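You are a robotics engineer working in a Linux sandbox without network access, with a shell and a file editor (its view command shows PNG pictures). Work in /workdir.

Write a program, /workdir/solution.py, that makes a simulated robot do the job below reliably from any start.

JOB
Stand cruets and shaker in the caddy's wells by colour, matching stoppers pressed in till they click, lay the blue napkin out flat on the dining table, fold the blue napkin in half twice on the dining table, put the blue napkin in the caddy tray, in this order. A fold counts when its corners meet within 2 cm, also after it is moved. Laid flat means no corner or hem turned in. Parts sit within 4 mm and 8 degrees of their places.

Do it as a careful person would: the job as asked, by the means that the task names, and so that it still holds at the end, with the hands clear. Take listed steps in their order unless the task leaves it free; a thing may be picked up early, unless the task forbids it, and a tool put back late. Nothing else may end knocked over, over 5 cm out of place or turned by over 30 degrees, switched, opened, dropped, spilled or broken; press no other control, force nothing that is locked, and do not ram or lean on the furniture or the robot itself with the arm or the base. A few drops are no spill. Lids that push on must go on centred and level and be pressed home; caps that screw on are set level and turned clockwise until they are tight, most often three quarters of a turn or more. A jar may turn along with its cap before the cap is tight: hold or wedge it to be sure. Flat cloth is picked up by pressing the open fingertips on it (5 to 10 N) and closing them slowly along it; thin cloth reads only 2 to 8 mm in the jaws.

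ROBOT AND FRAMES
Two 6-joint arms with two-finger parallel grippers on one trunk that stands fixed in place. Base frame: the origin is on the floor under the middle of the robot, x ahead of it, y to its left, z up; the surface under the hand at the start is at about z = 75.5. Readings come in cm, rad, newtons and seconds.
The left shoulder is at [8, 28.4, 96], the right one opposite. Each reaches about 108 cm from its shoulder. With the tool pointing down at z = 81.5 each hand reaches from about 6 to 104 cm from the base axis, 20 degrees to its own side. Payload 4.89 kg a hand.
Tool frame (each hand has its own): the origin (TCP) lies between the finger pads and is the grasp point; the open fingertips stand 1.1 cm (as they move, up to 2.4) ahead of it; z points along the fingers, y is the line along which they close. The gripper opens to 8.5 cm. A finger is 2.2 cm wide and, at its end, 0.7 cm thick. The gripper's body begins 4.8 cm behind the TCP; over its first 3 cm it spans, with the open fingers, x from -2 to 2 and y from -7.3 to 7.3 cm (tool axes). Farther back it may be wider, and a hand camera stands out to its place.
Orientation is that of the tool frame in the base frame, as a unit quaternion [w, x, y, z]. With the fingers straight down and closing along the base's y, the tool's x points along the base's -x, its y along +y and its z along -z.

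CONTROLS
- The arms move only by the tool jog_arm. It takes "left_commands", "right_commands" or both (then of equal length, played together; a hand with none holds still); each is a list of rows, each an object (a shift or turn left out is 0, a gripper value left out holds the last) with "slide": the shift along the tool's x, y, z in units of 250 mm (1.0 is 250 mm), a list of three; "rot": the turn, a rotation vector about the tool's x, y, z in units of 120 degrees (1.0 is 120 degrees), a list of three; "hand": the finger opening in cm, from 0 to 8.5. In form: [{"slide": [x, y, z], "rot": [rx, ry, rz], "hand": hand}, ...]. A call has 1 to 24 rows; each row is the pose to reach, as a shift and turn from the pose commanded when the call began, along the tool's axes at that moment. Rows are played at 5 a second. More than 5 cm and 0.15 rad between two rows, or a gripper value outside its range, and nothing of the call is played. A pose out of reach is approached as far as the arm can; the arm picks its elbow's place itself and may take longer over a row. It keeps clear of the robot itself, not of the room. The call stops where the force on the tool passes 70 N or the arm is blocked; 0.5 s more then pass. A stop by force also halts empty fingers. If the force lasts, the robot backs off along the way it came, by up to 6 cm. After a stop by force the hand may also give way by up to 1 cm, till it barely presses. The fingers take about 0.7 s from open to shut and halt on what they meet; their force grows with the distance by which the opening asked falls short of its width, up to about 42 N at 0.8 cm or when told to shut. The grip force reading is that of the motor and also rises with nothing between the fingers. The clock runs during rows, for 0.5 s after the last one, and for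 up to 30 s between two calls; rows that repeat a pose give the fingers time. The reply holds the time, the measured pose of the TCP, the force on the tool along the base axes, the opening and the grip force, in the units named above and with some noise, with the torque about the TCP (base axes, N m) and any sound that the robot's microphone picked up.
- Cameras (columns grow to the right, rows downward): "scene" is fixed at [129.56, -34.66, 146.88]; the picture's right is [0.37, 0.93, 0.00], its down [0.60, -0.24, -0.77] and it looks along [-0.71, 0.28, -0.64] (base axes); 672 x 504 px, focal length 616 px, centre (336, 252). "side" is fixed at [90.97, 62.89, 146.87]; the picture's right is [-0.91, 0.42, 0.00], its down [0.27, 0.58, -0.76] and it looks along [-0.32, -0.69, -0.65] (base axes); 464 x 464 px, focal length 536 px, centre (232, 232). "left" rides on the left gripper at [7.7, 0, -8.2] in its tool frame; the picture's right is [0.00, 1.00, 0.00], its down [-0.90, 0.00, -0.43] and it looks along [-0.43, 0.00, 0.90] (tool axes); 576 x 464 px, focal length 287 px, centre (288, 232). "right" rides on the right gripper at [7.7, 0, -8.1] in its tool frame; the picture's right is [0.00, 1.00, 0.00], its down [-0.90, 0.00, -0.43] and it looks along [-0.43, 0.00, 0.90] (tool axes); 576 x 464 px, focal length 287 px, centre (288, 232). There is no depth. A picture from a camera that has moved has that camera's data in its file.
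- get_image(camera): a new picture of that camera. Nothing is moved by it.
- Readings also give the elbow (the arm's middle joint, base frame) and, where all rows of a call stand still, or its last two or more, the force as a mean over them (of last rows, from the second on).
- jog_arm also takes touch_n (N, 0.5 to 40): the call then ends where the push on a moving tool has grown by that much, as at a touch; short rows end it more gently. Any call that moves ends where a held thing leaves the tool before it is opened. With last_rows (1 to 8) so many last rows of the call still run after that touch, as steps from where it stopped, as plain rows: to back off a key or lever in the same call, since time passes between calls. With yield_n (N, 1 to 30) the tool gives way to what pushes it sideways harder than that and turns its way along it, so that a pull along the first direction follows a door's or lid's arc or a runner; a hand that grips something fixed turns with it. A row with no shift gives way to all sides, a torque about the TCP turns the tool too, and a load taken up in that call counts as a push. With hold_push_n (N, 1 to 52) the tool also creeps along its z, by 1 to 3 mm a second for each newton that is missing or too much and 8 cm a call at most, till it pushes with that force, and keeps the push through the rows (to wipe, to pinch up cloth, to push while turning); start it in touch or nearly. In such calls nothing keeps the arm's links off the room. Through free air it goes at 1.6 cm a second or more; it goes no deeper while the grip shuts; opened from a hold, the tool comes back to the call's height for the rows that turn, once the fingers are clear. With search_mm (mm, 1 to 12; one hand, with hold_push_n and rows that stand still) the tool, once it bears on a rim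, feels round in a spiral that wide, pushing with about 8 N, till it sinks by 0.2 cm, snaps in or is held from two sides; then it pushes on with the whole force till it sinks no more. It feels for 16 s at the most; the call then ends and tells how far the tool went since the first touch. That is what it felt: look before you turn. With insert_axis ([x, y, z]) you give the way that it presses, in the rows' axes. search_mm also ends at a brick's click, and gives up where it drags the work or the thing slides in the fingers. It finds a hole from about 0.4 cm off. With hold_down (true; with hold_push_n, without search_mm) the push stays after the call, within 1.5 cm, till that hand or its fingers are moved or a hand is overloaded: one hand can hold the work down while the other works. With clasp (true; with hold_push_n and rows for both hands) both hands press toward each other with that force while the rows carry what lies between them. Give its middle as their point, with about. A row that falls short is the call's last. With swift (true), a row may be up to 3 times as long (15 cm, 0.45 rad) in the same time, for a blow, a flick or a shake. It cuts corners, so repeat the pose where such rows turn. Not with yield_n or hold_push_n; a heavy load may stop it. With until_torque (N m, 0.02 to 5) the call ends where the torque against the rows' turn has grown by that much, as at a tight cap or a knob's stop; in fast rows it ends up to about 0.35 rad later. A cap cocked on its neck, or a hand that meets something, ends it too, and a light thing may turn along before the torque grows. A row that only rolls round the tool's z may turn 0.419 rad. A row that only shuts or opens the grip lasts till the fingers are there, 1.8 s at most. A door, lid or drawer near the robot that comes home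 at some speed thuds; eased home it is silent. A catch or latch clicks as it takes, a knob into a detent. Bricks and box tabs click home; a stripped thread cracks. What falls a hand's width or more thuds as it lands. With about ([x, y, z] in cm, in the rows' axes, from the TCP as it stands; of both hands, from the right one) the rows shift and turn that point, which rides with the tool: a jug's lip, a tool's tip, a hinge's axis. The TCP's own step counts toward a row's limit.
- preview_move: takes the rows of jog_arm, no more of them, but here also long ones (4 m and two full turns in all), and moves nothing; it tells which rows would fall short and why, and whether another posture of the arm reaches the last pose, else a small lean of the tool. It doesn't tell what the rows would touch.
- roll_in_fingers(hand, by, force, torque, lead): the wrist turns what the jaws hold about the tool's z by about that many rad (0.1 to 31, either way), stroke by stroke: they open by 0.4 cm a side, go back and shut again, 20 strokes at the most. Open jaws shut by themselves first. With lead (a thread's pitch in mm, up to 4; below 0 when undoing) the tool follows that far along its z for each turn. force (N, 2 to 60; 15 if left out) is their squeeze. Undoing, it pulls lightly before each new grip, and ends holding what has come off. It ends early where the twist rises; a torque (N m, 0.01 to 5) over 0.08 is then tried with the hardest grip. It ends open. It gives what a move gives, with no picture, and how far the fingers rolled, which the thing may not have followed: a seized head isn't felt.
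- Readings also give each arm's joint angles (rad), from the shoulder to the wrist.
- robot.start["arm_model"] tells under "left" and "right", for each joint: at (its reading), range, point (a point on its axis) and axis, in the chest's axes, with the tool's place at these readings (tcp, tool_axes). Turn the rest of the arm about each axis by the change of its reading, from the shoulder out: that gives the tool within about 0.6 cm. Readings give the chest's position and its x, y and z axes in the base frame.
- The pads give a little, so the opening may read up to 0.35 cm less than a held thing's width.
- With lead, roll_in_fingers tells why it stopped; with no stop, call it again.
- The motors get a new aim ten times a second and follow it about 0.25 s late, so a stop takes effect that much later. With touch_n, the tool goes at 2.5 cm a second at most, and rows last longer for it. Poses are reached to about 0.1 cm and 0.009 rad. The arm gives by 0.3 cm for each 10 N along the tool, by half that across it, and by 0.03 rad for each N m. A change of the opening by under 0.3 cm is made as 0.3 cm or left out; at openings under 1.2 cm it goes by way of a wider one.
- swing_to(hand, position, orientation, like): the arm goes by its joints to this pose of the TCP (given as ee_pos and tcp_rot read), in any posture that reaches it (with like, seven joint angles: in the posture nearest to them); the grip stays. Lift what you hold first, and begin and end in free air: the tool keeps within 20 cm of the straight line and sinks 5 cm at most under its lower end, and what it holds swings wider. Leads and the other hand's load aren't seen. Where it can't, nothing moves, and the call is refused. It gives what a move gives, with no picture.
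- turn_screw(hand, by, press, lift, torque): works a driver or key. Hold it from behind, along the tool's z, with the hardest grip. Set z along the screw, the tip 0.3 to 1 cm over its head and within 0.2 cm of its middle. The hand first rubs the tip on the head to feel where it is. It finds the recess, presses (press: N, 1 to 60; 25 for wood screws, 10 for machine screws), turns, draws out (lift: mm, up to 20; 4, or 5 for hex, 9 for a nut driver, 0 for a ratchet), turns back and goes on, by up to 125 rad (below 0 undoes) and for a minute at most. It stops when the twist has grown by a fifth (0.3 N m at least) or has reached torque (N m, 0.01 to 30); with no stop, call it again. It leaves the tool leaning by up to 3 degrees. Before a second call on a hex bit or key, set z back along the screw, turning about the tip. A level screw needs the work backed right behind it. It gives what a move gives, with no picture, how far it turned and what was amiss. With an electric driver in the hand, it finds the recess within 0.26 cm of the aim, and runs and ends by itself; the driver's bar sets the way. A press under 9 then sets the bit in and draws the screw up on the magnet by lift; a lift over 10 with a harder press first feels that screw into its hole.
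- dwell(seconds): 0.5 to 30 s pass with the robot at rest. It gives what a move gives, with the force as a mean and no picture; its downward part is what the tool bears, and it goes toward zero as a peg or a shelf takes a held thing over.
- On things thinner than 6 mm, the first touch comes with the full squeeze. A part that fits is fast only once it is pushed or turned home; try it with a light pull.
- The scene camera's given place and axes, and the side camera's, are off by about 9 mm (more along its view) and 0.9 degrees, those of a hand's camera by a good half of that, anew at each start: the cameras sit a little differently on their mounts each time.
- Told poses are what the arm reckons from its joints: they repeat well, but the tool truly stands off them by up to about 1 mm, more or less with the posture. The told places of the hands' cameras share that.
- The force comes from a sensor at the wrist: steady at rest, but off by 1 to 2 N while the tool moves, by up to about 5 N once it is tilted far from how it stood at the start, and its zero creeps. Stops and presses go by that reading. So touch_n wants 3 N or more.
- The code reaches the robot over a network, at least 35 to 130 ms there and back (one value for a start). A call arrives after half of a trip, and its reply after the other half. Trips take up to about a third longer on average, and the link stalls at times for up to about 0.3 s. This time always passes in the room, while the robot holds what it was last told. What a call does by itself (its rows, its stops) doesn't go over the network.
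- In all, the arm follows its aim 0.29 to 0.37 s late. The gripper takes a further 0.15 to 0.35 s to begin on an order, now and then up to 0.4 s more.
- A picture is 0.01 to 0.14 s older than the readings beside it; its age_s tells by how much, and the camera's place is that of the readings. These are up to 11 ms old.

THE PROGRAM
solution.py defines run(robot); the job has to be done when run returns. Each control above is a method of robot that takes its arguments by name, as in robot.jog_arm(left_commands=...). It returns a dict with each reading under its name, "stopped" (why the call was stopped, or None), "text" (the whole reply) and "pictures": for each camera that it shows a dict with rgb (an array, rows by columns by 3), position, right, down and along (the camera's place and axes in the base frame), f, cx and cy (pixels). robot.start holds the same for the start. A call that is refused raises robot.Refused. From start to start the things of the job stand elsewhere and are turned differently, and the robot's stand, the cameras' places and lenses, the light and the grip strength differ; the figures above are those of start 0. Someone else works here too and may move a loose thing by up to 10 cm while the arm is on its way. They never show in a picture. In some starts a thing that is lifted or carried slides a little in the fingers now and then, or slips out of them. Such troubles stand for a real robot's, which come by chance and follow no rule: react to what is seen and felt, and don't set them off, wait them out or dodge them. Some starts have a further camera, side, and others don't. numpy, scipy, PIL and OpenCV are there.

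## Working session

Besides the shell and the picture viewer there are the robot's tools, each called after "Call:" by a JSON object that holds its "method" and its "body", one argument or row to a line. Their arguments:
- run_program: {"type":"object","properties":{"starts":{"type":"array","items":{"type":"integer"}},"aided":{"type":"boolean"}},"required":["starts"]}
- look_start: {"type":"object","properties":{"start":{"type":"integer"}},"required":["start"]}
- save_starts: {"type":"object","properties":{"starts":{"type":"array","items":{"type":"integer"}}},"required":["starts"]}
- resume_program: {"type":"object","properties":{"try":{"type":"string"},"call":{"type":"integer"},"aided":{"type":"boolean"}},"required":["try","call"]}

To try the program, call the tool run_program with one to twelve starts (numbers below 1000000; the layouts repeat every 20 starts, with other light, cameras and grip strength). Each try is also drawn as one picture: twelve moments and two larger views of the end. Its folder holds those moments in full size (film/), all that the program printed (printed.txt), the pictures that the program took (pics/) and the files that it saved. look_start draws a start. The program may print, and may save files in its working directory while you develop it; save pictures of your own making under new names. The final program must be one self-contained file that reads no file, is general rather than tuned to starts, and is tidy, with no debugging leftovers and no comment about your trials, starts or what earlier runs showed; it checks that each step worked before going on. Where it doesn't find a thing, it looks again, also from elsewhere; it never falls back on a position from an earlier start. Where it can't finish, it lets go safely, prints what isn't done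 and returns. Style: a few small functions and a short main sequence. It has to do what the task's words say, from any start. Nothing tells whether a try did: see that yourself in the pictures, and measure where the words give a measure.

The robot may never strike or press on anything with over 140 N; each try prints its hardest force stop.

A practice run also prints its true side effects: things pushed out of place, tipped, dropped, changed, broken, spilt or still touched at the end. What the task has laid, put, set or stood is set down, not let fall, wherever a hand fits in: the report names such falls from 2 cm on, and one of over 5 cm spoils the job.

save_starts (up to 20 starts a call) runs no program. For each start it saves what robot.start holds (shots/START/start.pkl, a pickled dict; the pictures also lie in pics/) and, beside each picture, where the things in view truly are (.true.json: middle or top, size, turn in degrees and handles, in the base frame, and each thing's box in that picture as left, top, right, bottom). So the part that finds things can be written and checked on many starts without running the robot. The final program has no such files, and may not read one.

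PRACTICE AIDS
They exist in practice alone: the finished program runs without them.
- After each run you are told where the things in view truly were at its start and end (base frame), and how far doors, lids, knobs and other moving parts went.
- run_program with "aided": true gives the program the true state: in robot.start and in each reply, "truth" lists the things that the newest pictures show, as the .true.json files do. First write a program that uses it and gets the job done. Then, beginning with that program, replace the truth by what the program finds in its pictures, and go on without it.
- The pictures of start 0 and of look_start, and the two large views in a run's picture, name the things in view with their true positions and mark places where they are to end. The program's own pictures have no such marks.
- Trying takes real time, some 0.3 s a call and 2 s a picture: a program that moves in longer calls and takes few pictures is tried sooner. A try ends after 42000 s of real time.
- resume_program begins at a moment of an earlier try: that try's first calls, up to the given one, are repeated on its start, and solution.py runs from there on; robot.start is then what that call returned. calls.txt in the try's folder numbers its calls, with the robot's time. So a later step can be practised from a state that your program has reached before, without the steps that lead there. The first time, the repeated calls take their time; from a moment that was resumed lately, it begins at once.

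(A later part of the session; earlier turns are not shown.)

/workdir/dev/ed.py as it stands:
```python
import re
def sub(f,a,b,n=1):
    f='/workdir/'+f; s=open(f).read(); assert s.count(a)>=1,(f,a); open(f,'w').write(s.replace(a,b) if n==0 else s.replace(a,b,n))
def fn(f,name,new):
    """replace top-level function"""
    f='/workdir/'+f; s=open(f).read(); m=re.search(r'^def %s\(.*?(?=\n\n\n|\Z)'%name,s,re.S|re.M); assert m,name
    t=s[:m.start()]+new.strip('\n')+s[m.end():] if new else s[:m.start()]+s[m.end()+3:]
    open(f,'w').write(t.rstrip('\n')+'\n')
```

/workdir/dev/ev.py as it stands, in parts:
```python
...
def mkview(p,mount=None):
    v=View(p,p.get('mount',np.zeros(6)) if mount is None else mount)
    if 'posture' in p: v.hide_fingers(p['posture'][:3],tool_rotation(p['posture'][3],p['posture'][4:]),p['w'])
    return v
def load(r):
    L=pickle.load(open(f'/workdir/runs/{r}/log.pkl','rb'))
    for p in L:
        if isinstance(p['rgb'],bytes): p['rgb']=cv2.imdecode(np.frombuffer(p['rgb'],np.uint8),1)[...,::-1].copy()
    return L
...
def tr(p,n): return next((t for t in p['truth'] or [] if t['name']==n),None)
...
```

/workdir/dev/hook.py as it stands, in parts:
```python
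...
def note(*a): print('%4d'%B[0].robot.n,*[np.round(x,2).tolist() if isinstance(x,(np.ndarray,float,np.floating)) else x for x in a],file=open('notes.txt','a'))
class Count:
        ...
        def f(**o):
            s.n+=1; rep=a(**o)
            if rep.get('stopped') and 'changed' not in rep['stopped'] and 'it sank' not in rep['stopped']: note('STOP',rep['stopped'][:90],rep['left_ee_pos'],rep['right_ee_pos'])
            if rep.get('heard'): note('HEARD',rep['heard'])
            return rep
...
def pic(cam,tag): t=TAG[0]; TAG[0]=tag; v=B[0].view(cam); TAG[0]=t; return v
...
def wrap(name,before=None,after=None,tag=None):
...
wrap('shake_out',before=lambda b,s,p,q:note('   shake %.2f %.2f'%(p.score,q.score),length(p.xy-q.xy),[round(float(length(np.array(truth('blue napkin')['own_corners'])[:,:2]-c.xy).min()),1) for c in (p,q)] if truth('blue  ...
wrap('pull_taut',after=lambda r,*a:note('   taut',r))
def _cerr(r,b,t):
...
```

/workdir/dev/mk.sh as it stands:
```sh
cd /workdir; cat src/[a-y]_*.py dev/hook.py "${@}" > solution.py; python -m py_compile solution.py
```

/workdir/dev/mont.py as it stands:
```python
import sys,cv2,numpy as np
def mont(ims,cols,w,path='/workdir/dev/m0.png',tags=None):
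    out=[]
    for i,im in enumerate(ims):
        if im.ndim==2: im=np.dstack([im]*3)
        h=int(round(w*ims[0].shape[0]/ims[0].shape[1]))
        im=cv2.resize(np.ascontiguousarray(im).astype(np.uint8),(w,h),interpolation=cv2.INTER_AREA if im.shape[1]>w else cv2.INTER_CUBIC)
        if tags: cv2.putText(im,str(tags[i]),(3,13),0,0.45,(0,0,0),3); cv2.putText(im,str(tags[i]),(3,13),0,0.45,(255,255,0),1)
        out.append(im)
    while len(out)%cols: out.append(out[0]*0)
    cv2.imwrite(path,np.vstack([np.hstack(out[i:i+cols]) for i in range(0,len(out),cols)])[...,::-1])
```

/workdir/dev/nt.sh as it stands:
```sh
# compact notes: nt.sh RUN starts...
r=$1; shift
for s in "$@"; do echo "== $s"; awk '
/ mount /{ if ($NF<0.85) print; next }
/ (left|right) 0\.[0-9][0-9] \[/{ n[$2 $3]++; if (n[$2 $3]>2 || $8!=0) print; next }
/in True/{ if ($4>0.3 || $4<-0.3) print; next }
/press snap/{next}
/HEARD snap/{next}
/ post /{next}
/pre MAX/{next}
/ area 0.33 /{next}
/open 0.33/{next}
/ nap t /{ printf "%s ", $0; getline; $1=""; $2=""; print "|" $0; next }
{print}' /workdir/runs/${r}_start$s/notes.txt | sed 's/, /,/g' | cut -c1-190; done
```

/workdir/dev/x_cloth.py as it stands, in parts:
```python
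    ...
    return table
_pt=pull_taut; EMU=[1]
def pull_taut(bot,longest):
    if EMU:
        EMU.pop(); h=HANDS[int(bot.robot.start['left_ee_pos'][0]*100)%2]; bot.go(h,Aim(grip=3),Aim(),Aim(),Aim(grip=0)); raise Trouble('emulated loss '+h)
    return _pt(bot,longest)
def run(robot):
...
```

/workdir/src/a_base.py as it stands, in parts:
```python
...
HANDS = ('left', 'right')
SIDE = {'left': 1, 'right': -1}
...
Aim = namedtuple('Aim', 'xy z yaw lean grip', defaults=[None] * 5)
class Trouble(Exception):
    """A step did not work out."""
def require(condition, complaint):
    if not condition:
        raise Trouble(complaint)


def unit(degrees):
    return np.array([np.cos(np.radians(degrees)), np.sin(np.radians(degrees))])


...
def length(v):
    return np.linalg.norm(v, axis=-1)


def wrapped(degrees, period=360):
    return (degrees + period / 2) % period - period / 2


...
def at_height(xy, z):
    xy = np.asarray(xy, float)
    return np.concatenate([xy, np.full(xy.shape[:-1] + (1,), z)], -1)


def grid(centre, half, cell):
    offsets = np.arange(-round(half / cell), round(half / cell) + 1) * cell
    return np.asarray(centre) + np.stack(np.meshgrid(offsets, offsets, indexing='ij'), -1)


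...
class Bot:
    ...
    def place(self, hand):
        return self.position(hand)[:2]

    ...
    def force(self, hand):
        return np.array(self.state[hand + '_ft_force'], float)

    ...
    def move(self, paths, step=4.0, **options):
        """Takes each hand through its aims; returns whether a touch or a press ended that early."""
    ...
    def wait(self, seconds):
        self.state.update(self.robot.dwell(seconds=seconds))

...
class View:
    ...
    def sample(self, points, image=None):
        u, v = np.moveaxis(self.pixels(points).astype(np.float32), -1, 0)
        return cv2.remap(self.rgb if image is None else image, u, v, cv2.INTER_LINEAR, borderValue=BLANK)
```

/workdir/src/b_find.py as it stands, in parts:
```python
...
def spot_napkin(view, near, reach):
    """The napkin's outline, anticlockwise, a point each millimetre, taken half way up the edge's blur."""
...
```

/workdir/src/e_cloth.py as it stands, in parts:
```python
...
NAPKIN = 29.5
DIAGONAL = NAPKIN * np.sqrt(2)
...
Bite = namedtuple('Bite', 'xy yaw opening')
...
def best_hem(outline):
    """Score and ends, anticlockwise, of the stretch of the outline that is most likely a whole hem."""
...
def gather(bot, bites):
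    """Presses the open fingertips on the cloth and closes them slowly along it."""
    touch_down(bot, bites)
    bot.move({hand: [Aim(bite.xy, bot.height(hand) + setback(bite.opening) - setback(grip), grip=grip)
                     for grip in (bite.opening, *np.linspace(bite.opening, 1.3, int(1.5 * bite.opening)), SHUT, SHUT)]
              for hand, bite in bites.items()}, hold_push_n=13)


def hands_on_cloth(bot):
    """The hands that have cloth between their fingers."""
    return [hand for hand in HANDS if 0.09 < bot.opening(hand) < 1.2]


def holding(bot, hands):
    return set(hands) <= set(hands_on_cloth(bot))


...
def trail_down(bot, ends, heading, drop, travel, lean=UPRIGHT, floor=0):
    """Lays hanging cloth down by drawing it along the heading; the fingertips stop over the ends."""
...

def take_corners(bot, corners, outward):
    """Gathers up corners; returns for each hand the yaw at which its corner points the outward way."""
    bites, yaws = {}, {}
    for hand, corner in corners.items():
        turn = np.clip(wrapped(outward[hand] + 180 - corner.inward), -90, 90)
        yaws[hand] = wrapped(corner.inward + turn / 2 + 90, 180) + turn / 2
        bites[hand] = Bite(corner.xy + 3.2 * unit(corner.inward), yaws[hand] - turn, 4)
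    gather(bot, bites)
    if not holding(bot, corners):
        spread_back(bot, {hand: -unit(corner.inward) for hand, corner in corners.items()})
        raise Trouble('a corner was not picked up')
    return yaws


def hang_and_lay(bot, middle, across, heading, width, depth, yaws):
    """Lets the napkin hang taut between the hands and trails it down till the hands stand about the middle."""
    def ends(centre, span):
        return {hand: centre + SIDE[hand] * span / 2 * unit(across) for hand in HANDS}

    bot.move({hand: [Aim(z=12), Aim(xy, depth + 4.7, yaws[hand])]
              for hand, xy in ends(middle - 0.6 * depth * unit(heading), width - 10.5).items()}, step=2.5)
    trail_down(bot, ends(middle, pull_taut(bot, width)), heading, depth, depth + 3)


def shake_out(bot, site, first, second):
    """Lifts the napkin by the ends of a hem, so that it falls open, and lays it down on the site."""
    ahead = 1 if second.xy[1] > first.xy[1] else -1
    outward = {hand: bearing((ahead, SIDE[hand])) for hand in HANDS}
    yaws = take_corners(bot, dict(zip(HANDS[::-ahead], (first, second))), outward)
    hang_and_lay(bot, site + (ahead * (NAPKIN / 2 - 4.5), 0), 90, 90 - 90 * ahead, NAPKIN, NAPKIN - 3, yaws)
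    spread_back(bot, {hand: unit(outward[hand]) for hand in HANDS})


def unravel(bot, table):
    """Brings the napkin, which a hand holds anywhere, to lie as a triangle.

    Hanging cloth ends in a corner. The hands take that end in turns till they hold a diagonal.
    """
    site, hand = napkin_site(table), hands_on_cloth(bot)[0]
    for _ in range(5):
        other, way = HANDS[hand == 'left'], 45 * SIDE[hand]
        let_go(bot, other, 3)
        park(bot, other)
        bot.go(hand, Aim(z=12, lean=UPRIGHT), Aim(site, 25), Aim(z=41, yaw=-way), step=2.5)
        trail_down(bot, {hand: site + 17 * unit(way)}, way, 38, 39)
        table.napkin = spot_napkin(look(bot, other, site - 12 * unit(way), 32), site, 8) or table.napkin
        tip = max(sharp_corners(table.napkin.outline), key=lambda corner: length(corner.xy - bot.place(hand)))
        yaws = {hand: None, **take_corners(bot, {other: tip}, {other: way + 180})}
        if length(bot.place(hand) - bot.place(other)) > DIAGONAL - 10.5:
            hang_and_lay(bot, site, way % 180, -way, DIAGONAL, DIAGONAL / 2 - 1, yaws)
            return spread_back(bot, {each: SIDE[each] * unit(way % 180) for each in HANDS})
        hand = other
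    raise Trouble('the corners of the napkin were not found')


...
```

```bash
cd /workdir; for s in 0 2 13; do sh dev/nt.sh 039 $s | cut -c1-120 | head -19; done; cd dev; python sh.py 039 'kite#0,kite#1,kite#2' 165 24 6
```

```text
== 0
  22    shake 0.74 1.03 23.69 [0.3,0.5]
  26    gather [('r',[75.0,-6.0],0.2),('l',[67.0,10.0],0.48)]
  28 TROUBLE emulated loss left
  29 UNRAVEL ['right']
  41    gather [('l',[61.0,3.0],0.25)]
  53    gather [('r',[60.0,-12.0],0.2)]
  66    gather [('l',[59.0,5.0],0.2)]
  79    gather [('r',[62.0,-15.0],0.17)]
  92    gather [('l',[65.0,-1.0],0.25)]
  92 TROUBLE the corners of the napkin were not found
  93 UNRAVEL ['left','right']
 106    gather [('r',[64.0,-5.0],0.2)]
 118    gather [('l',[64.0,0.0],0.67)]
 130    gather [('r',[64.0,-8.0],0.2)]
 142    gather [('l',[63.0,-5.0],0.36)]
 155    gather [('r',[61.0,-4.0],0.2)]
 155 TROUBLE the corners of the napkin were not found
 156 UNRAVEL ['left','right']
== 2
  22    shake 0.74 1.03 23.72 [0.2,0.7]
  26    gather [('r',[85.0,-6.0],0.24),('l',[77.0,10.0],0.29)]
  28 TROUBLE emulated loss right
  29 UNRAVEL ['left']
  41    gather [('r',[68.0,-7.0],0.24)]
  53    gather [('l',[70.0,1.0],0.16)]
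  57 STOP stopped in row 17 (left hand): the held thing left the tool; the commanded pose is now the [72.31,-3.26,108.72
  57 TROUBLE stopped in row 17 (left hand): the held thing left the tool; the commanded pose is now the measured one
  63 nap t 161 area 0.27 flaw 15.08 [14.42,23.1] [71.92,-2.35] |  R [25.07,-12.3,0.1,28.27,-3.5,0.3] L [19.17,-1.4,0.0,1
  63    shake 0.63 0.39 23.1 [0.3,2.3]
  67    gather [('l',[72.0,8.0],0.08),('r',[77.0,-9.0],0.61)]
  69 TROUBLE a corner was not picked up
  76 nap t 200 area 0.3 flaw 15.32 [14.18,27.1] [72.95,-1.06] |  R [26.17,-13.6,0.1,29.27,-4.1,0.1] L [20.57,-2.5,0.0,17
  76    shake 1.02 0.47 27.74 [0.3,0.2]
  80    gather [('l',[71.0,10.0],0.0),('r',[78.0,-10.0],0.56)]
  82 TROUBLE a corner was not picked up
  89 nap t 235 area 0.32 flaw 16.63 [12.87,29.53] [72.51,-0.88] |  R [24.87,-15.1,0.4,30.47,-6.5,0.2] L [21.17,-2.6,0.1,
  89    shake 0.36 1.01 24.66 [0.1,0.3]
== 13
  22    shake 0.70 1.04 23.78 [0.1,0.6]
  26    gather [('r',[75.0,-16.0],0.25),('l',[67.0,-0.0],0.31)]
  28 TROUBLE emulated loss right
  29 UNRAVEL ['left']
  41    gather [('r',[62.0,-5.0],0.28)]
  54    gather [('l',[71.0,-5.0],0.25)]
  66    gather [('r',[63.0,-24.0],0.19)]
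  78    gather [('l',[60.0,-6.0],0.28)]
  91    gather [('r',[69.0,-22.0],0.31)]
  91 TROUBLE the corners of the napkin were not found
  92 UNRAVEL ['left','right']
 105    gather [('r',[66.0,-21.0],0.28)]
 118    gather [('l',[67.0,-6.0],0.25)]
 130    gather [('r',[69.0,-23.0],0.31)]
 143    gather [('l',[61.0,-13.0],0.19)]
 155    gather [('r',[71.0,-22.0],0.65)]
 155 TROUBLE the corners of the napkin were not found
 156 UNRAVEL ['left','right']
```

View /workdir/dev/m0.png

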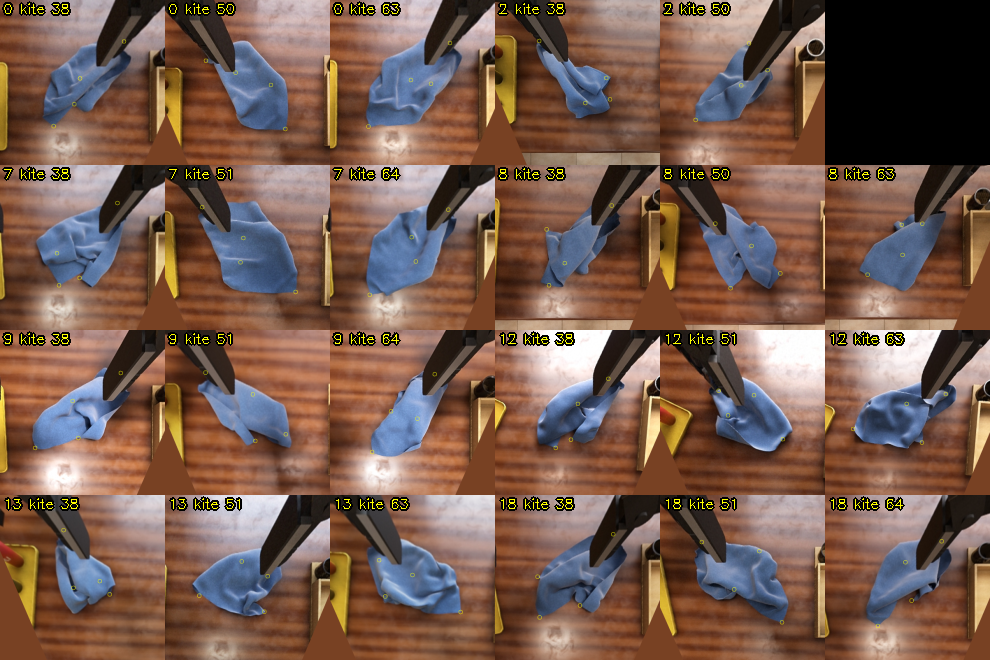

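```bash
cd /workdir; grep -h gather runs/039_*/notes.txt | grep -oE ", [0-9.]+\)" | tr -d ', )' | sort -n | awk '{printf "%s ",$1} END{print ""}'; grep -H -E "gather.* 0\.0[0-9]?\)|STOP" runs/039_*/notes.txt | sed 's/runs.039_//; s/.notes.txt//' | cut -c1-130; grep -h -B1 -A1 taut runs/039_*/notes.txt | head; cd dev; python - <<'EOF'
from ev import *
L=load('039_start2'); ims=[]
for p in [p for p in L if p['tag']=='flat' and p['n'] in(21,22,63,76,89,102)]:
    v=mkview(p); t=tr(p,'blue napkin'); c=np.array(t['centre'][:2]); im=v.sample(at_height(grid(c,18,.09)[::-1,::-1],.3))
    o=spot_napkin(v,c,13).outline; _,a,b=best_hem(o)
    for q in (a,b):
        for d in (1.2,5.2):
            e=q.xy+d*unit(q.inward); w=1.1*unit(q.inward+90); f=lambda x:tuple(np.int32(200-(x-c)/.09)[::-1].tolist()); cv2.line(im,f(e-w),f(e+w),(255,255,0),2)
    ims.append(im)
mont(ims,5,230)
EOF
```

```text
0.0 0.0 0.0 0.0 0.08 0.12 0.13 0.15 0.16 0.17 0.19 0.19 0.19 0.19 0.19 0.2 0.2 0.2 0.2 0.2 0.2 0.2 0.2 0.2 0.2 0.2 0.2 0.2 0.2 0.2 0.21 0.21 0.21 0.21 0.21 0.21 0.21 0.21 0.24 0.24 0.24 0.24 0.24 0.24 0.24 0.25 0.25 0.25 0.25 0.25 0.25 0.25 0.25 0.25 0.25 0.25 0.25 0.25 0.27 0.27 0.27 0.27 0.28 0.28 0.28 0.28 0.28 0.28 0.28 0.28 0.29 0.29 0.29 0.31 0.31 0.31 0.31 0.31 0.31 0.31 0.31 0.31 0.31 0.31 0.31 0.31 0.31 0.33 0.33 0.33 0.35 0.36 0.36 0.36 0.36 0.36 0.36 0.37 0.37 0.37 0.37 0.37 0.39 0.39 0.39 0.4 0.43 0.44 0.44 0.44 0.44 0.47 0.48 0.48 0.48 0.52 0.56 0.56 0.57 0.59 0.59 0.6 0.61 0.61 0.65 0.65 0.67 0.69 0.72 0.73 0.75 0.8 0.88 
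start2:  57 STOP stopped in row 17 (left hand): the held thing left the tool; the commanded pose is now the [72.31, -3.26, 108.72]
start2:  67    gather [('l', [72.0, 8.0], 0.08), ('r', [77.0, -9.0], 0.61)]
start2:  80    gather [('l', [71.0, 10.0], 0.0), ('r', [78.0, -10.0], 0.56)]
start2:  93    gather [('r', [80.0, -7.0], 0.61), ('l', [70.0, 11.0], 0.0)]
start2: 107    gather [('l', [70.0, 12.0], 0.0), ('r', [78.0, -12.0], 0.56)]
start2: 120    gather [('r', [78.0, -13.0], 0.35), ('l', [70.0, 11.0], 0.0)]
start2: 134 STOP stopped in row 3 (left hand): the held thing left the tool; the commanded pose is now the  [70.78, 10.37, 84.0] [
```

View /workdir/dev/m0.png

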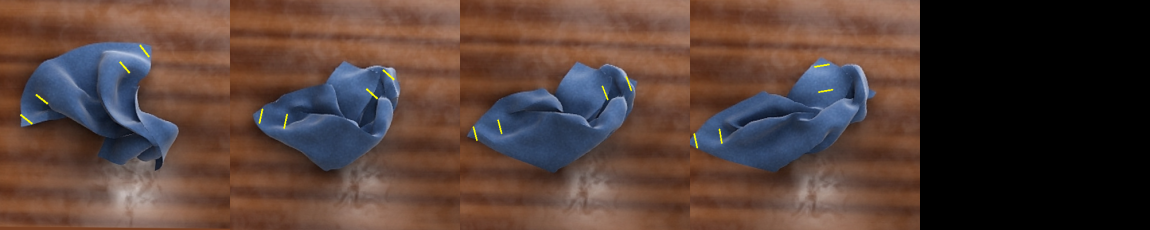

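```bash
cd /workdir/dev; python - <<'EOF'
from ed import *
fn('src/e_cloth.py','take_corners','''
def take_corners(bot, corners, outward):
    """Gathers up corners; returns for each hand the yaw at which its corner points the outward way."""
    yaws = {}
    for depth, closing in ((3.2, 90), (3.8, 0), (4.2, 90)):
        bites = {}
        for hand in sorted(set(corners) - set(hands_on_cloth(bot))):
            _, tip, inward = corners[hand]
            turn = np.clip(wrapped(outward[hand] + 180 - inward), -90, 90)
            yaws[hand] = wrapped(inward + closing + turn / 2, 180) + turn / 2
            bites[hand] = Bite(tip + depth * unit(inward), yaws[hand] - turn, 4)
        gather(bot, bites)
        if holding(bot, corners):
            return yaws
    raise Trouble('a corner was not picked up')
''')
fn('src/e_cloth.py','pull_taut','''
def either_side(middle, span, across):
    return {hand: middle + SIDE[hand] * span / 2 * unit(across) for hand in HANDS}


def hang_taut(bot, middle, across, height, longest, yaws):
    """Lifts the napkin and moves the hands apart till it is just taut; returns how far apart they are then."""
    def span():
        return length(bot.place('left') - bot.place('right'))

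    def pull():
        bot.wait(0.5)
        require(holding(bot, HANDS), 'the napkin slipped')
        return (bot.force('right') - bot.force('left'))[:2] @ unit(across) / 2

    ends = either_side(middle, min(span(), longest - 10.5), across)
    bot.move({hand: [Aim(z=12), Aim(xy, height, yaws.get(hand))] for hand, xy in ends.items()}, step=2.5)
    slack = pull()
    bot.move({hand: [Aim(xy)] for hand, xy in either_side(middle, longest, across).items()}, step=0.25, touch_n=3)
    return span() - np.clip(pull() - slack - 0.5, 0, 6) / 5
''')
fn('src/e_cloth.py','hang_and_lay','')
sub('src/e_cloth.py',"    hang_and_lay(bot, site + (ahead * (NAPKIN / 2 - 4.5), 0), 90, 90 - 90 * ahead, NAPKIN, NAPKIN - 3, yaws)\n",
"""    span = hang_taut(bot, site - (8 * ahead, 0), 90, NAPKIN + 1.7, NAPKIN, yaws)
    trail_down(bot, either_side(site + (10 * ahead, 0), span, 90), 90 - 90 * ahead, NAPKIN - 3, NAPKIN)
""")
sub('src/e_cloth.py',"""        yaws = {hand: None, **take_corners(bot, {other: tip}, {other: way + 180})}
        if length(bot.place(hand) - bot.place(other)) > DIAGONAL - 10.5:
            hang_and_lay(bot, site, way % 180, -way, DIAGONAL, DIAGONAL / 2 - 1, yaws)
""","""        span = hang_taut(bot, site, way % 180, 26, DIAGONAL, take_corners(bot, {other: tip}, {other: way + 180}))
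        if span > DIAGONAL - 10:
            trail_down(bot, either_side(site, span, way % 180), -way, 21, 26)
""")
sub('src/e_cloth.py',"trail_down(bot, {hand: site + 17 * unit(way)}, way, 38, 39)","trail_down(bot, {hand: site + 17 * unit(way)}, way, 35, 39)")
sub('dev/hook.py',"wrap('pull_taut',after=lambda r,*a:note('   taut',r))","wrap('hang_taut',after=lambda r,*a:(note('   taut',r),pic('scene','taut')))")
sub('dev/x_cloth.py',"""_pt=pull_taut; EMU=[1]
def pull_taut(bot,longest):
""","""_pt=hang_taut; EMU=[1]
def hang_taut(bot,*a):
    r=_pt(bot,*a)
""")
sub('dev/x_cloth.py',"    return _pt(bot,longest)","    if bot.state['t']>520: raise Trouble('time up')\n    return r")
sub('dev/x_cloth.py',"620","520",0)
EOF
cd ..; sh dev/mk.sh dev/x_cloth.py
```

```text
(no output)
```

Call:
{"method": "run_program", "body": {
  "starts": [0,2,7,8,9,12,13,18],
  "aided": true
}}

```text
start 0: the program ran to its end; ended at 541 s after 216 calls; force stops 0; side effects: none; picture: runs/040_start0/film.png
truly, at the start (base frame, cm): table caddy middle [66.0, -36.0, 77.0], turned -90.0 degrees; soy cruet middle [63.3, 21.5, 80.0], turned -90.0 degrees; vinegar cruet middle [70.8, 30.5, 80.0], turned -90.0 degrees; chili cruet middle [70.8, 21.5, 80.0], turned -90.0 degrees; sesame shaker middle [63.3, 30.5, 79.2], turned -90.0 degrees; black stopper middle [55.8, 31.6, 77.0], turned -90.0 degrees; white stopper middle [55.8, 20.6, 77.0], turned -90.0 degrees; red stopper middle [55.8, 26.1, 77.0], turned -90.0 degrees; blue napkin middle [66.5, -2.9, 77.4], its own corners [[57.6, -9.1, 75.7], [60.0, -0.1, 75.6], [64.3, 11.3, 77.3], [77.2, -8.7, 75.6]], 33% lying open; dining table top [85.0, -5.0, 75.5], turned 90.0 degrees; caddy tray top [62.9, -36.0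, 76.1], turned -90.0 degrees; yellow drying tray middle [62.8, 26.0, 76.0], turned -90.0 degrees
truly, at the end (base frame, cm): table caddy middle [66.0, -36.0, 77.0], turned -90.0 degrees; soy cruet middle [63.3, 21.5, 80.0], turned -90.0 degrees; vinegar cruet middle [70.8, 30.5, 80.0], turned -90.0 degrees; chili cruet middle [70.8, 21.5, 80.0], turned -90.0 degrees; sesame shaker middle [63.3, 30.5, 79.2], turned -90.0 degrees; black stopper middle [55.8, 31.6, 77.0], turned -90.0 degrees; white stopper middle [55.8, 20.6, 77.0], turned -90.0 degrees; red stopper middle [55.8, 26.1, 77.0], turned -90.0 degrees; blue napkin middle [68.0, -3.5, 75.7], its own corners [[53.9, -19.0, 75.7], [53.0, 10.4, 76.0], [81.8, 11.6, 76.3], [83.2, -17.4, 76.0]], 98% lying open; dining table top [85.0, -5.0, 75.5], turned 90.0 degrees; caddy tray top [62.9, -36.0, 76.1], turned -90.0 degrees; yellow drying tray middle [62.8, 26.0, 76.0], turned -90.0 degrees

start 2: the program ran to its end; ended at 534 s after 209 calls; force stops 0; side effects: blue napkin is still touched; picture: runs/040_start2/film.png
truly, at the start (base frame, cm): table caddy middle [76.0, -36.0, 77.0], turned -90.0 degrees; soy cruet middle [74.6, 22.7, 80.0], turned -91.0 degrees; vinegar cruet middle [82.2, 31.7, 80.0], turned -91.0 degrees; chili cruet middle [82.1, 22.7, 80.0], turned -91.0 degrees; sesame shaker middle [74.7, 31.7, 79.2], turned -91.0 degrees; black stopper middle [67.2, 32.8, 77.0], turned -91.0 degrees; white stopper middle [67.1, 21.8, 77.0], turned -91.0 degrees; red stopper middle [67.2, 27.3, 77.0], turned -91.0 degrees; blue napkin middle [76.5, -2.9, 77.4], its own corners [[67.6, -9.1, 75.7], [70.0, -0.1, 75.6], [74.3, 11.3, 77.3], [87.2, -8.7, 75.6]], 33%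 lying open; dining table top [95.0, -5.0, 75.5], turned 90.0 degrees; caddy tray top [72.9, -36.0, 76.1], turned -90.0 degrees; yellow drying tray middle [74.2, 27.2, 76.0], turned -91.0 degrees
truly, at the end (base frame, cm): table caddy middle [76.0, -36.0, 77.0], turned -90.0 degrees; soy cruet middle [74.6, 22.7, 80.0], turned -91.0 degrees; vinegar cruet middle [82.2, 31.7, 80.0], turned -91.0 degrees; chili cruet middle [82.1, 22.7, 80.0], turned -91.0 degrees; sesame shaker middle [74.7, 31.7, 79.2], turned -91.0 degrees; black stopper middle [67.2, 32.8, 77.0], turned -91.0 degrees; white stopper middle [67.1, 21.8, 77.0], turned -91.0 degrees; red stopper middle [67.2, 27.3, 77.0], turned -91.0 degrees; blue napkin middle [80.7, -3.0, 95.1], its own corners [[79.9, 10.2, 81.9], [79.1, 9.3, 104.9], [78.8, -15.3, 105.9], [77.9, -15.2, 80.6]], 13% lying open; dining table top [95.0, -5.0, 75.5], turned 90.0 degrees; caddy tray top [72.9, -36.0, 76.1], turned -90.0 degrees; yellow drying tray middle [74.2, 27.2, 76.0], turned -91.0 degrees

start 7: the program ran to its end; ended at 544 s after 217 calls; force stops 0; side effects: none; picture: runs/040_start7/film.png
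truly, at the start (base frame, cm): table caddy middle [69.8, -31.9, 77.0], turned -91.0 degrees; soy cruet middle [71.5, 26.7, 80.0], turned -86.0 degrees; vinegar cruet middle [78.4, 36.2, 80.0], turned -86.0 degrees; chili cruet middle [79.0, 27.2, 80.0], turned -86.0 degrees; sesame shaker middle [70.9, 35.7, 79.2], turned -86.0 degrees; black stopper middle [63.3, 36.2, 77.0], turned -86.0 degrees; white stopper middle [64.1, 25.2, 77.0], turned -86.0 degrees; red stopper middle [63.7, 30.7, 77.0], turned -86.0 degrees; blue napkin middle [71.5, 2.1, 77.4], its own corners [[62.6, -4.1, 75.7], [65.0, 4.9, 75.6], [69.3, 16.3, 77.3], [82.2, -3.7, 75.6]], 33% lying open; dining table top [90.0, 0.0, 75.5], turned 90.0 degrees; caddy tray top [66.7, -31.9, 76.1], turned -91.0 degrees; yellow drying tray middle [70.7, 31.2, 76.0], turned -86.0 degrees
truly, at the end (base frame, cm): table caddy middle [69.8, -31.9, 77.0], turned -91.0 degrees; soy cruet middle [71.5, 26.7, 80.0], turned -86.0 degrees; vinegar cruet middle [78.4, 36.2, 80.0], turned -86.0 degrees; chili cruet middle [79.0, 27.2, 80.0], turned -86.0 degrees; sesame shaker middle [70.9, 35.7, 79.2], turned -86.0 degrees; black stopper middle [63.3, 36.2, 77.0], turned -86.0 degrees; white stopper middle [64.1, 25.2, 77.0], turned -86.0 degrees; red stopper middle [63.7, 30.7, 77.0], turned -86.0 degrees; blue napkin middle [64.5, -33.8, 76.6], its own corners [[57.4, -40.2, 78.3], [58.8, -39.5, 77.4], [59.3, -39.4, 78.2], [57.2, -40.3, 78.4]], 27% lying open; dining table top [90.0, 0.0, 75.5], turned 90.0 degrees; caddy tray top [66.7, -31.9, 76.1], turned -91.0 degrees; yellow drying tray middle [70.7, 31.2, 76.0], turned -86.0 degrees

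start 8: the program ran to its end; ended at 536 s after 196 calls; force stops 1, the hardest at 93 N; side effects: blue napkin is still touched; picture: runs/040_start8/film.png
truly, at the start (base frame, cm): table caddy middle [76.0, -41.0, 77.0], turned -90.0 degrees; soy cruet middle [76.2, 16.9, 80.0], turned -94.0 degrees; vinegar cruet middle [84.3, 25.4, 80.0], turned -94.0 degrees; chili cruet middle [83.7, 16.4, 80.0], turned -94.0 degrees; sesame shaker middle [76.8, 25.9, 79.2], turned -94.0 degrees; black stopper middle [69.3, 27.3, 77.0], turned -94.0 degrees; white stopper middle [68.7, 16.4, 77.0], turned -94.0 degrees; red stopper middle [69.0, 21.9, 77.0], turned -94.0 degrees; blue napkin middle [76.5, -7.9, 77.4], its own corners [[67.6, -14.1, 75.7], [70.0, -5.1, 75.6], [74.3, 6.3, 77.3], [87.2, -13.7, 75.6]], 33% lying open; dining table top [95.0, -10.0, 75.5], turned 90.0 degrees; caddy tray top [72.9, -41.0, 76.1], turned -90.0 degrees; yellow drying tray middle [76.0, 21.4, 76.0], turned -94.0 degrees
truly, at the end (base frame, cm): table caddy middle [76.0, -41.0, 77.0], turned -90.0 degrees; soy cruet middle [76.2, 16.9, 80.0], turned -94.0 degrees; vinegar cruet middle [84.3, 25.4, 80.0], turned -94.0 degrees; chili cruet middle [83.7, 16.4, 80.0], turned -94.0 degrees; sesame shaker middle [76.8, 25.9, 79.2], turned -94.0 degrees; black stopper middle [69.3, 27.3, 77.0], turned -94.0 degrees; white stopper middle [68.7, 16.4, 77.0], turned -94.0 degrees; red stopper middle [69.0, 21.9, 77.0], turned -94.0 degrees; blue napkin middle [71.0, -9.6, 97.7], its own corners [[84.5, 4.9, 99.9], [70.1, -10.4, 84.0], [60.6, -23.1, 99.0], [68.1, -8.2, 90.8]], 19% lying open; dining table top [95.0, -10.0, 75.5], turned 90.0 degrees; caddy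 tray top [72.9, -41.0, 76.1], turned -90.0 degrees; yellow drying tray middle [76.0, 21.4, 76.0], turned -94.0 degrees

start 9: the program ran to its end; ended at 542 s after 211 calls; force stops 0; side effects: blue napkin is still touched; picture: runs/040_start9/film.png
truly, at the start (base frame, cm): table caddy middle [64.9, -46.1, 77.0], turned -90.0 degrees; soy cruet middle [65.6, 12.5, 80.0], turned -87.0 degrees; vinegar cruet middle [72.7, 21.9, 80.0], turned -87.0 degrees; chili cruet middle [73.1, 12.9, 80.0], turned -87.0 degrees; sesame shaker middle [65.2, 21.5, 79.2], turned -87.0 degrees; black stopper middle [57.6, 22.1, 77.0], turned -87.0 degrees; white stopper middle [58.2, 11.1, 77.0], turned -87.0 degrees; red stopper middle [57.9, 16.6, 77.0], turned -87.0 degrees; blue napkin middle [66.5, -12.9, 77.4], its own corners [[57.6, -19.1, 75.7], [60.0, -10.1, 75.6], [64.3, 1.3, 77.3], [77.2, -18.7, 75.6]], 33% lying open; dining table top [85.0, -15.0, 75.5], turned 90.0 degrees; caddy tray top [61.8, -46.1, 76.1], turned -90.0 degrees; yellow drying tray middle [64.9, 17.0, 76.0], turned -87.0 degrees
truly, at the end (base frame, cm): table caddy middle [64.9, -46.1, 77.0], turned -90.0 degrees; soy cruet middle [65.6, 12.5, 80.0], turned -87.0 degrees; vinegar cruet middle [72.7, 21.9, 80.0], turned -87.0 degrees; chili cruet middle [73.1, 12.9, 80.0], turned -87.0 degrees; sesame shaker middle [65.2, 21.5, 79.2], turned -87.0 degrees; black stopper middle [57.6, 22.1, 77.0], turned -87.0 degrees; white stopper middle [58.2, 11.1, 77.0], turned -87.0 degrees; red stopper middle [57.9, 16.6, 77.0], turned -87.0 degrees; blue napkin middle [65.9, -15.1, 98.6], its own corners [[61.4, -11.7, 86.2], [79.9, -2.0, 101.1], [65.2, -18.4, 90.5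], [57.4, -27.9, 101.6]], 32% lying open; dining table top [85.0, -15.0, 75.5], turned 90.0 degrees; caddy tray top [61.8, -46.1, 76.1], turned -90.0 degrees; yellow drying tray middle [64.9, 17.0, 76.0], turned -87.0 degrees

start 12: the program ran to its end; ended at 544 s after 207 calls; force stops 0; side effects: blue napkin is still touched; picture: runs/040_start12/film.png
truly, at the start (base frame, cm): table caddy middle [70.0, -27.4, 77.0], turned -95.0 degrees; soy cruet middle [68.0, 32.0, 80.0], turned -116.0 degrees; vinegar cruet middle [78.7, 36.8, 80.0], turned -116.0 degrees; chili cruet middle [74.8, 28.7, 80.0], turned -116.0 degrees; sesame shaker middle [71.9, 40.1, 79.2], turned -116.0 degrees; black stopper middle [65.6, 44.3, 77.0], turned -116.0 degrees; white stopper middle [60.8, 34.4, 77.0], turned -116.0 degrees; red stopper middle [63.2, 39.3, 77.0], turned -116.0 degrees; blue napkin middle [71.5, 7.1, 77.4], its own corners [[62.6, 0.9, 75.7], [65.0, 9.9, 75.6], [69.3, 21.3, 77.3], [82.2, 1.3, 75.6]], 33% lying open; dining table top [90.0, 5.0, 75.5], turned 90.0 degrees; caddy tray top [66.9, -27.2, 76.1], turned -95.0 degrees; yellow drying tray middle [69.5, 36.3, 76.0], turned -116.0 degrees
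truly, at the end (base frame, cm): table caddy middle [70.0, -27.4, 77.0], turned -95.0 degrees; soy cruet middle [68.0, 32.0, 80.0], turned -116.0 degrees; vinegar cruet middle [78.7, 36.8, 80.0], turned -116.0 degrees; chili cruet middle [74.8, 28.7, 80.0], turned -116.0 degrees; sesame shaker middle [71.9, 40.1, 79.2], turned -116.0 degrees; black stopper middle [65.6, 44.3, 77.0], turned -116.0 degrees; white stopper middle [60.8, 34.4, 77.0], turned -116.0 degrees; red stopper middle [63.2, 39.3, 77.0], turned -116.0 degrees; blue napkin middle [72.1, 4.2, 97.8], its own corners [[69.1, 7.3, 84.5], [61.4, -7.1, 100.0], [76.2, 2.2, 87.1], [79.8, 13.5, 98.6]], 34% lying open; dining table top [90.0, 5.0, 75.5], turned 90.0 degrees; caddy tray top [66.9, -27.2, 76.1], turned -95.0 degrees; yellow drying tray middle [69.5, 36.3, 76.0], turned -116.0 degrees

start 13: the program ran to its end; ended at 555 s after 213 calls; force stops 0; side effects: blue napkin is still touched; picture: runs/040_start13/film.png
truly, at the start (base frame, cm): table caddy middle [64.7, -46.7, 77.0], turned -91.0 degrees; soy cruet middle [65.7, 12.1, 80.0], turned -94.0 degrees; vinegar cruet middle [73.7, 20.6, 80.0], turned -94.0 degrees; chili cruet middle [73.2, 11.6, 80.0], turned -94.0 degrees; sesame shaker middle [66.2, 21.0, 79.2], turned -94.0 degrees; black stopper middle [58.8, 22.5, 77.0], turned -94.0 degrees; white stopper middle [58.1, 11.5, 77.0], turned -94.0 degrees; red stopper middle [58.5, 17.0, 77.0], turned -94.0 degrees; blue napkin middle [66.5, -12.8, 77.4], its own corners [[57.6, -19.1, 75.7], [60.0, -10.1, 75.6], [64.3, 1.4, 77.3], [77.2, -18.6, 75.6]], 33% lying open; dining table top [85.0, -15.0, 75.5], turned 90.0 degrees; caddy tray top [61.6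, -46.6, 76.1], turned -91.0 degrees; yellow drying tray middle [65.5, 16.6, 76.0], turned -94.0 degrees
truly, at the end (base frame, cm): table caddy middle [64.7, -46.7, 77.0], turned -91.0 degrees; soy cruet middle [65.7, 12.1, 80.0], turned -94.0 degrees; vinegar cruet middle [73.7, 20.6, 80.0], turned -94.0 degrees; chili cruet middle [73.2, 11.6, 80.0], turned -94.0 degrees; sesame shaker middle [66.2, 21.0, 79.2], turned -94.0 degrees; black stopper middle [58.8, 22.5, 77.0], turned -94.0 degrees; white stopper middle [58.1, 11.5, 77.0], turned -94.0 degrees; red stopper middle [58.5, 17.0, 77.0], turned -94.0 degrees; blue napkin middle [67.5, -15.4, 95.9], its own corners [[62.3, -6.7, 84.7], [70.6, -25.2, 86.1], [76.8, -14.7, 99.0], [62.0, -4.8, 96.2]], 26% lying open; dining table top [85.0, -15.0, 75.5], turned 90.0 degrees; caddy tray top [61.6, -46.6, 76.1], turned -91.0 degrees; yellow drying tray middle [65.5, 16.6, 76.0], turned -94.0 degrees

start 18: the program ran to its end; ended at 566 s after 230 calls; force stops 0; side effects: none; picture: runs/040_start18/film.png
truly, at the start (base frame, cm): table caddy middle [66.0, -26.0, 77.0], turned -90.0 degrees; soy cruet middle [65.1, 32.7, 80.0], turned -78.0 degrees; vinegar cruet middle [70.6, 43.0, 80.0], turned -78.0 degrees; chili cruet middle [72.5, 34.2, 80.0], turned -78.0 degrees; sesame shaker middle [63.3, 41.5, 79.2], turned -78.0 degrees; black stopper middle [55.7, 40.9, 77.0], turned -78.0 degrees; white stopper middle [58.0, 30.1, 77.0], turned -78.0 degrees; red stopper middle [56.9, 35.5, 77.0], turned -78.0 degrees; blue napkin middle [66.5, 7.1, 77.4], its own corners [[57.6, 0.9, 75.7], [60.0, 9.9, 75.6], [64.3, 21.3, 77.3], [77.2, 1.3, 75.6]], 33% lying open; dining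 table top [85.0, 5.0, 75.5], turned 90.0 degrees; caddy tray top [62.9, -26.0, 76.1], turned -90.0 degrees; yellow drying tray middle [63.7, 37.0, 76.0], turned -78.0 degrees
truly, at the end (base frame, cm): table caddy middle [66.0, -26.0, 77.0], turned -90.0 degrees; soy cruet middle [65.1, 32.7, 80.0], turned -78.0 degrees; vinegar cruet middle [70.6, 43.0, 80.0], turned -78.0 degrees; chili cruet middle [72.5, 34.2, 80.0], turned -78.0 degrees; sesame shaker middle [63.3, 41.5, 79.2], turned -78.0 degrees; black stopper middle [55.7, 40.9, 77.0], turned -78.0 degrees; white stopper middle [58.0, 30.1, 77.0], turned -78.0 degrees; red stopper middle [56.9, 35.5, 77.0], turned -78.0 degrees; blue napkin middle [61.6, -26.0, 76.6], its own corners [[56.2, -32.4, 78.1], [56.2, -32.2, 78.7], [55.2, -31.3, 77.1], [55.9, -33.6, 77.6]], 26% lying open; dining table top [85.0, 5.0, 75.5], turned 90.0 degrees; caddy tray top [62.9, -26.0, 76.1], turned -90.0 degrees; yellow drying tray middle [63.7, 37.0, 76.0], turned -78.0 degrees
```

```bash
cd /workdir; ls; ls src dev; wc -l src/*.py; cat dev/mk.sh; cat dev/nt.sh
```

```text
__pycache__
dev
pics
runs
shots
solution.py
src
src_old
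start0
dev:
c1.py
cl.py
e1.py
e10.py
e11.py
e12.py
e13.py
e2.py
e20.py
e21.py
e22.py
e23.py
e24.py
e25.py
e3.py
e30.py
e31.py
e32.py
e33.py
e34.py
e35.py
e36.py
e37.py
e38.py
e39.py
e4.py
e40.py
e5.py
e6.py
e7.py
e8.py
e9.py
ed.py
ev.py
ev_old.py
hook.py
ident.py
lib0.py
m0.png
m1.png
m2.png
mk.sh
mock.py
mont.py
nt.sh
sh.py
show.py
summ.py
t1.py
t2.py
t3.py
t4.py
t5.py
t6.py
t7.py
v0.py
x_cloth.py
x_survey.py

src:
a_base.py
b_find.py
c_survey.py
d_parts.py
e_cloth.py
f_main.py
  228 src/a_base.py
  234 src/b_find.py
  178 src/c_survey.py
  170 src/d_parts.py
  305 src/e_cloth.py
   32 src/f_main.py
 1147 total
cd /workdir; cat src/[a-y]_*.py dev/hook.py "${@}" > solution.py; python -m py_compile solution.py
# compact notes: nt.sh RUN starts...
r=$1; shift
for s in "$@"; do echo "== $s"; awk '
/ mount /{ if ($NF<0.85) print; next }
/ (left|right) 0\.[0-9][0-9] \[/{ n[$2 $3]++; if (n[$2 $3]>2 || $8!=0) print; next }
/in True/{ if ($4>0.3 || $4<-0.3) print; next }
/press snap/{next}
/HEARD snap/{next}
/ post /{next}
/pre MAX/{next}
/ area 0.33 /{next}
/open 0.33/{next}
/ nap t /{ printf "%s ", $0; getline; $1=""; $2=""; print "|" $0; next }
{print}' /workdir/runs/${r}_start$s/notes.txt | sed 's/, /,/g' | cut -c1-190; done
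```

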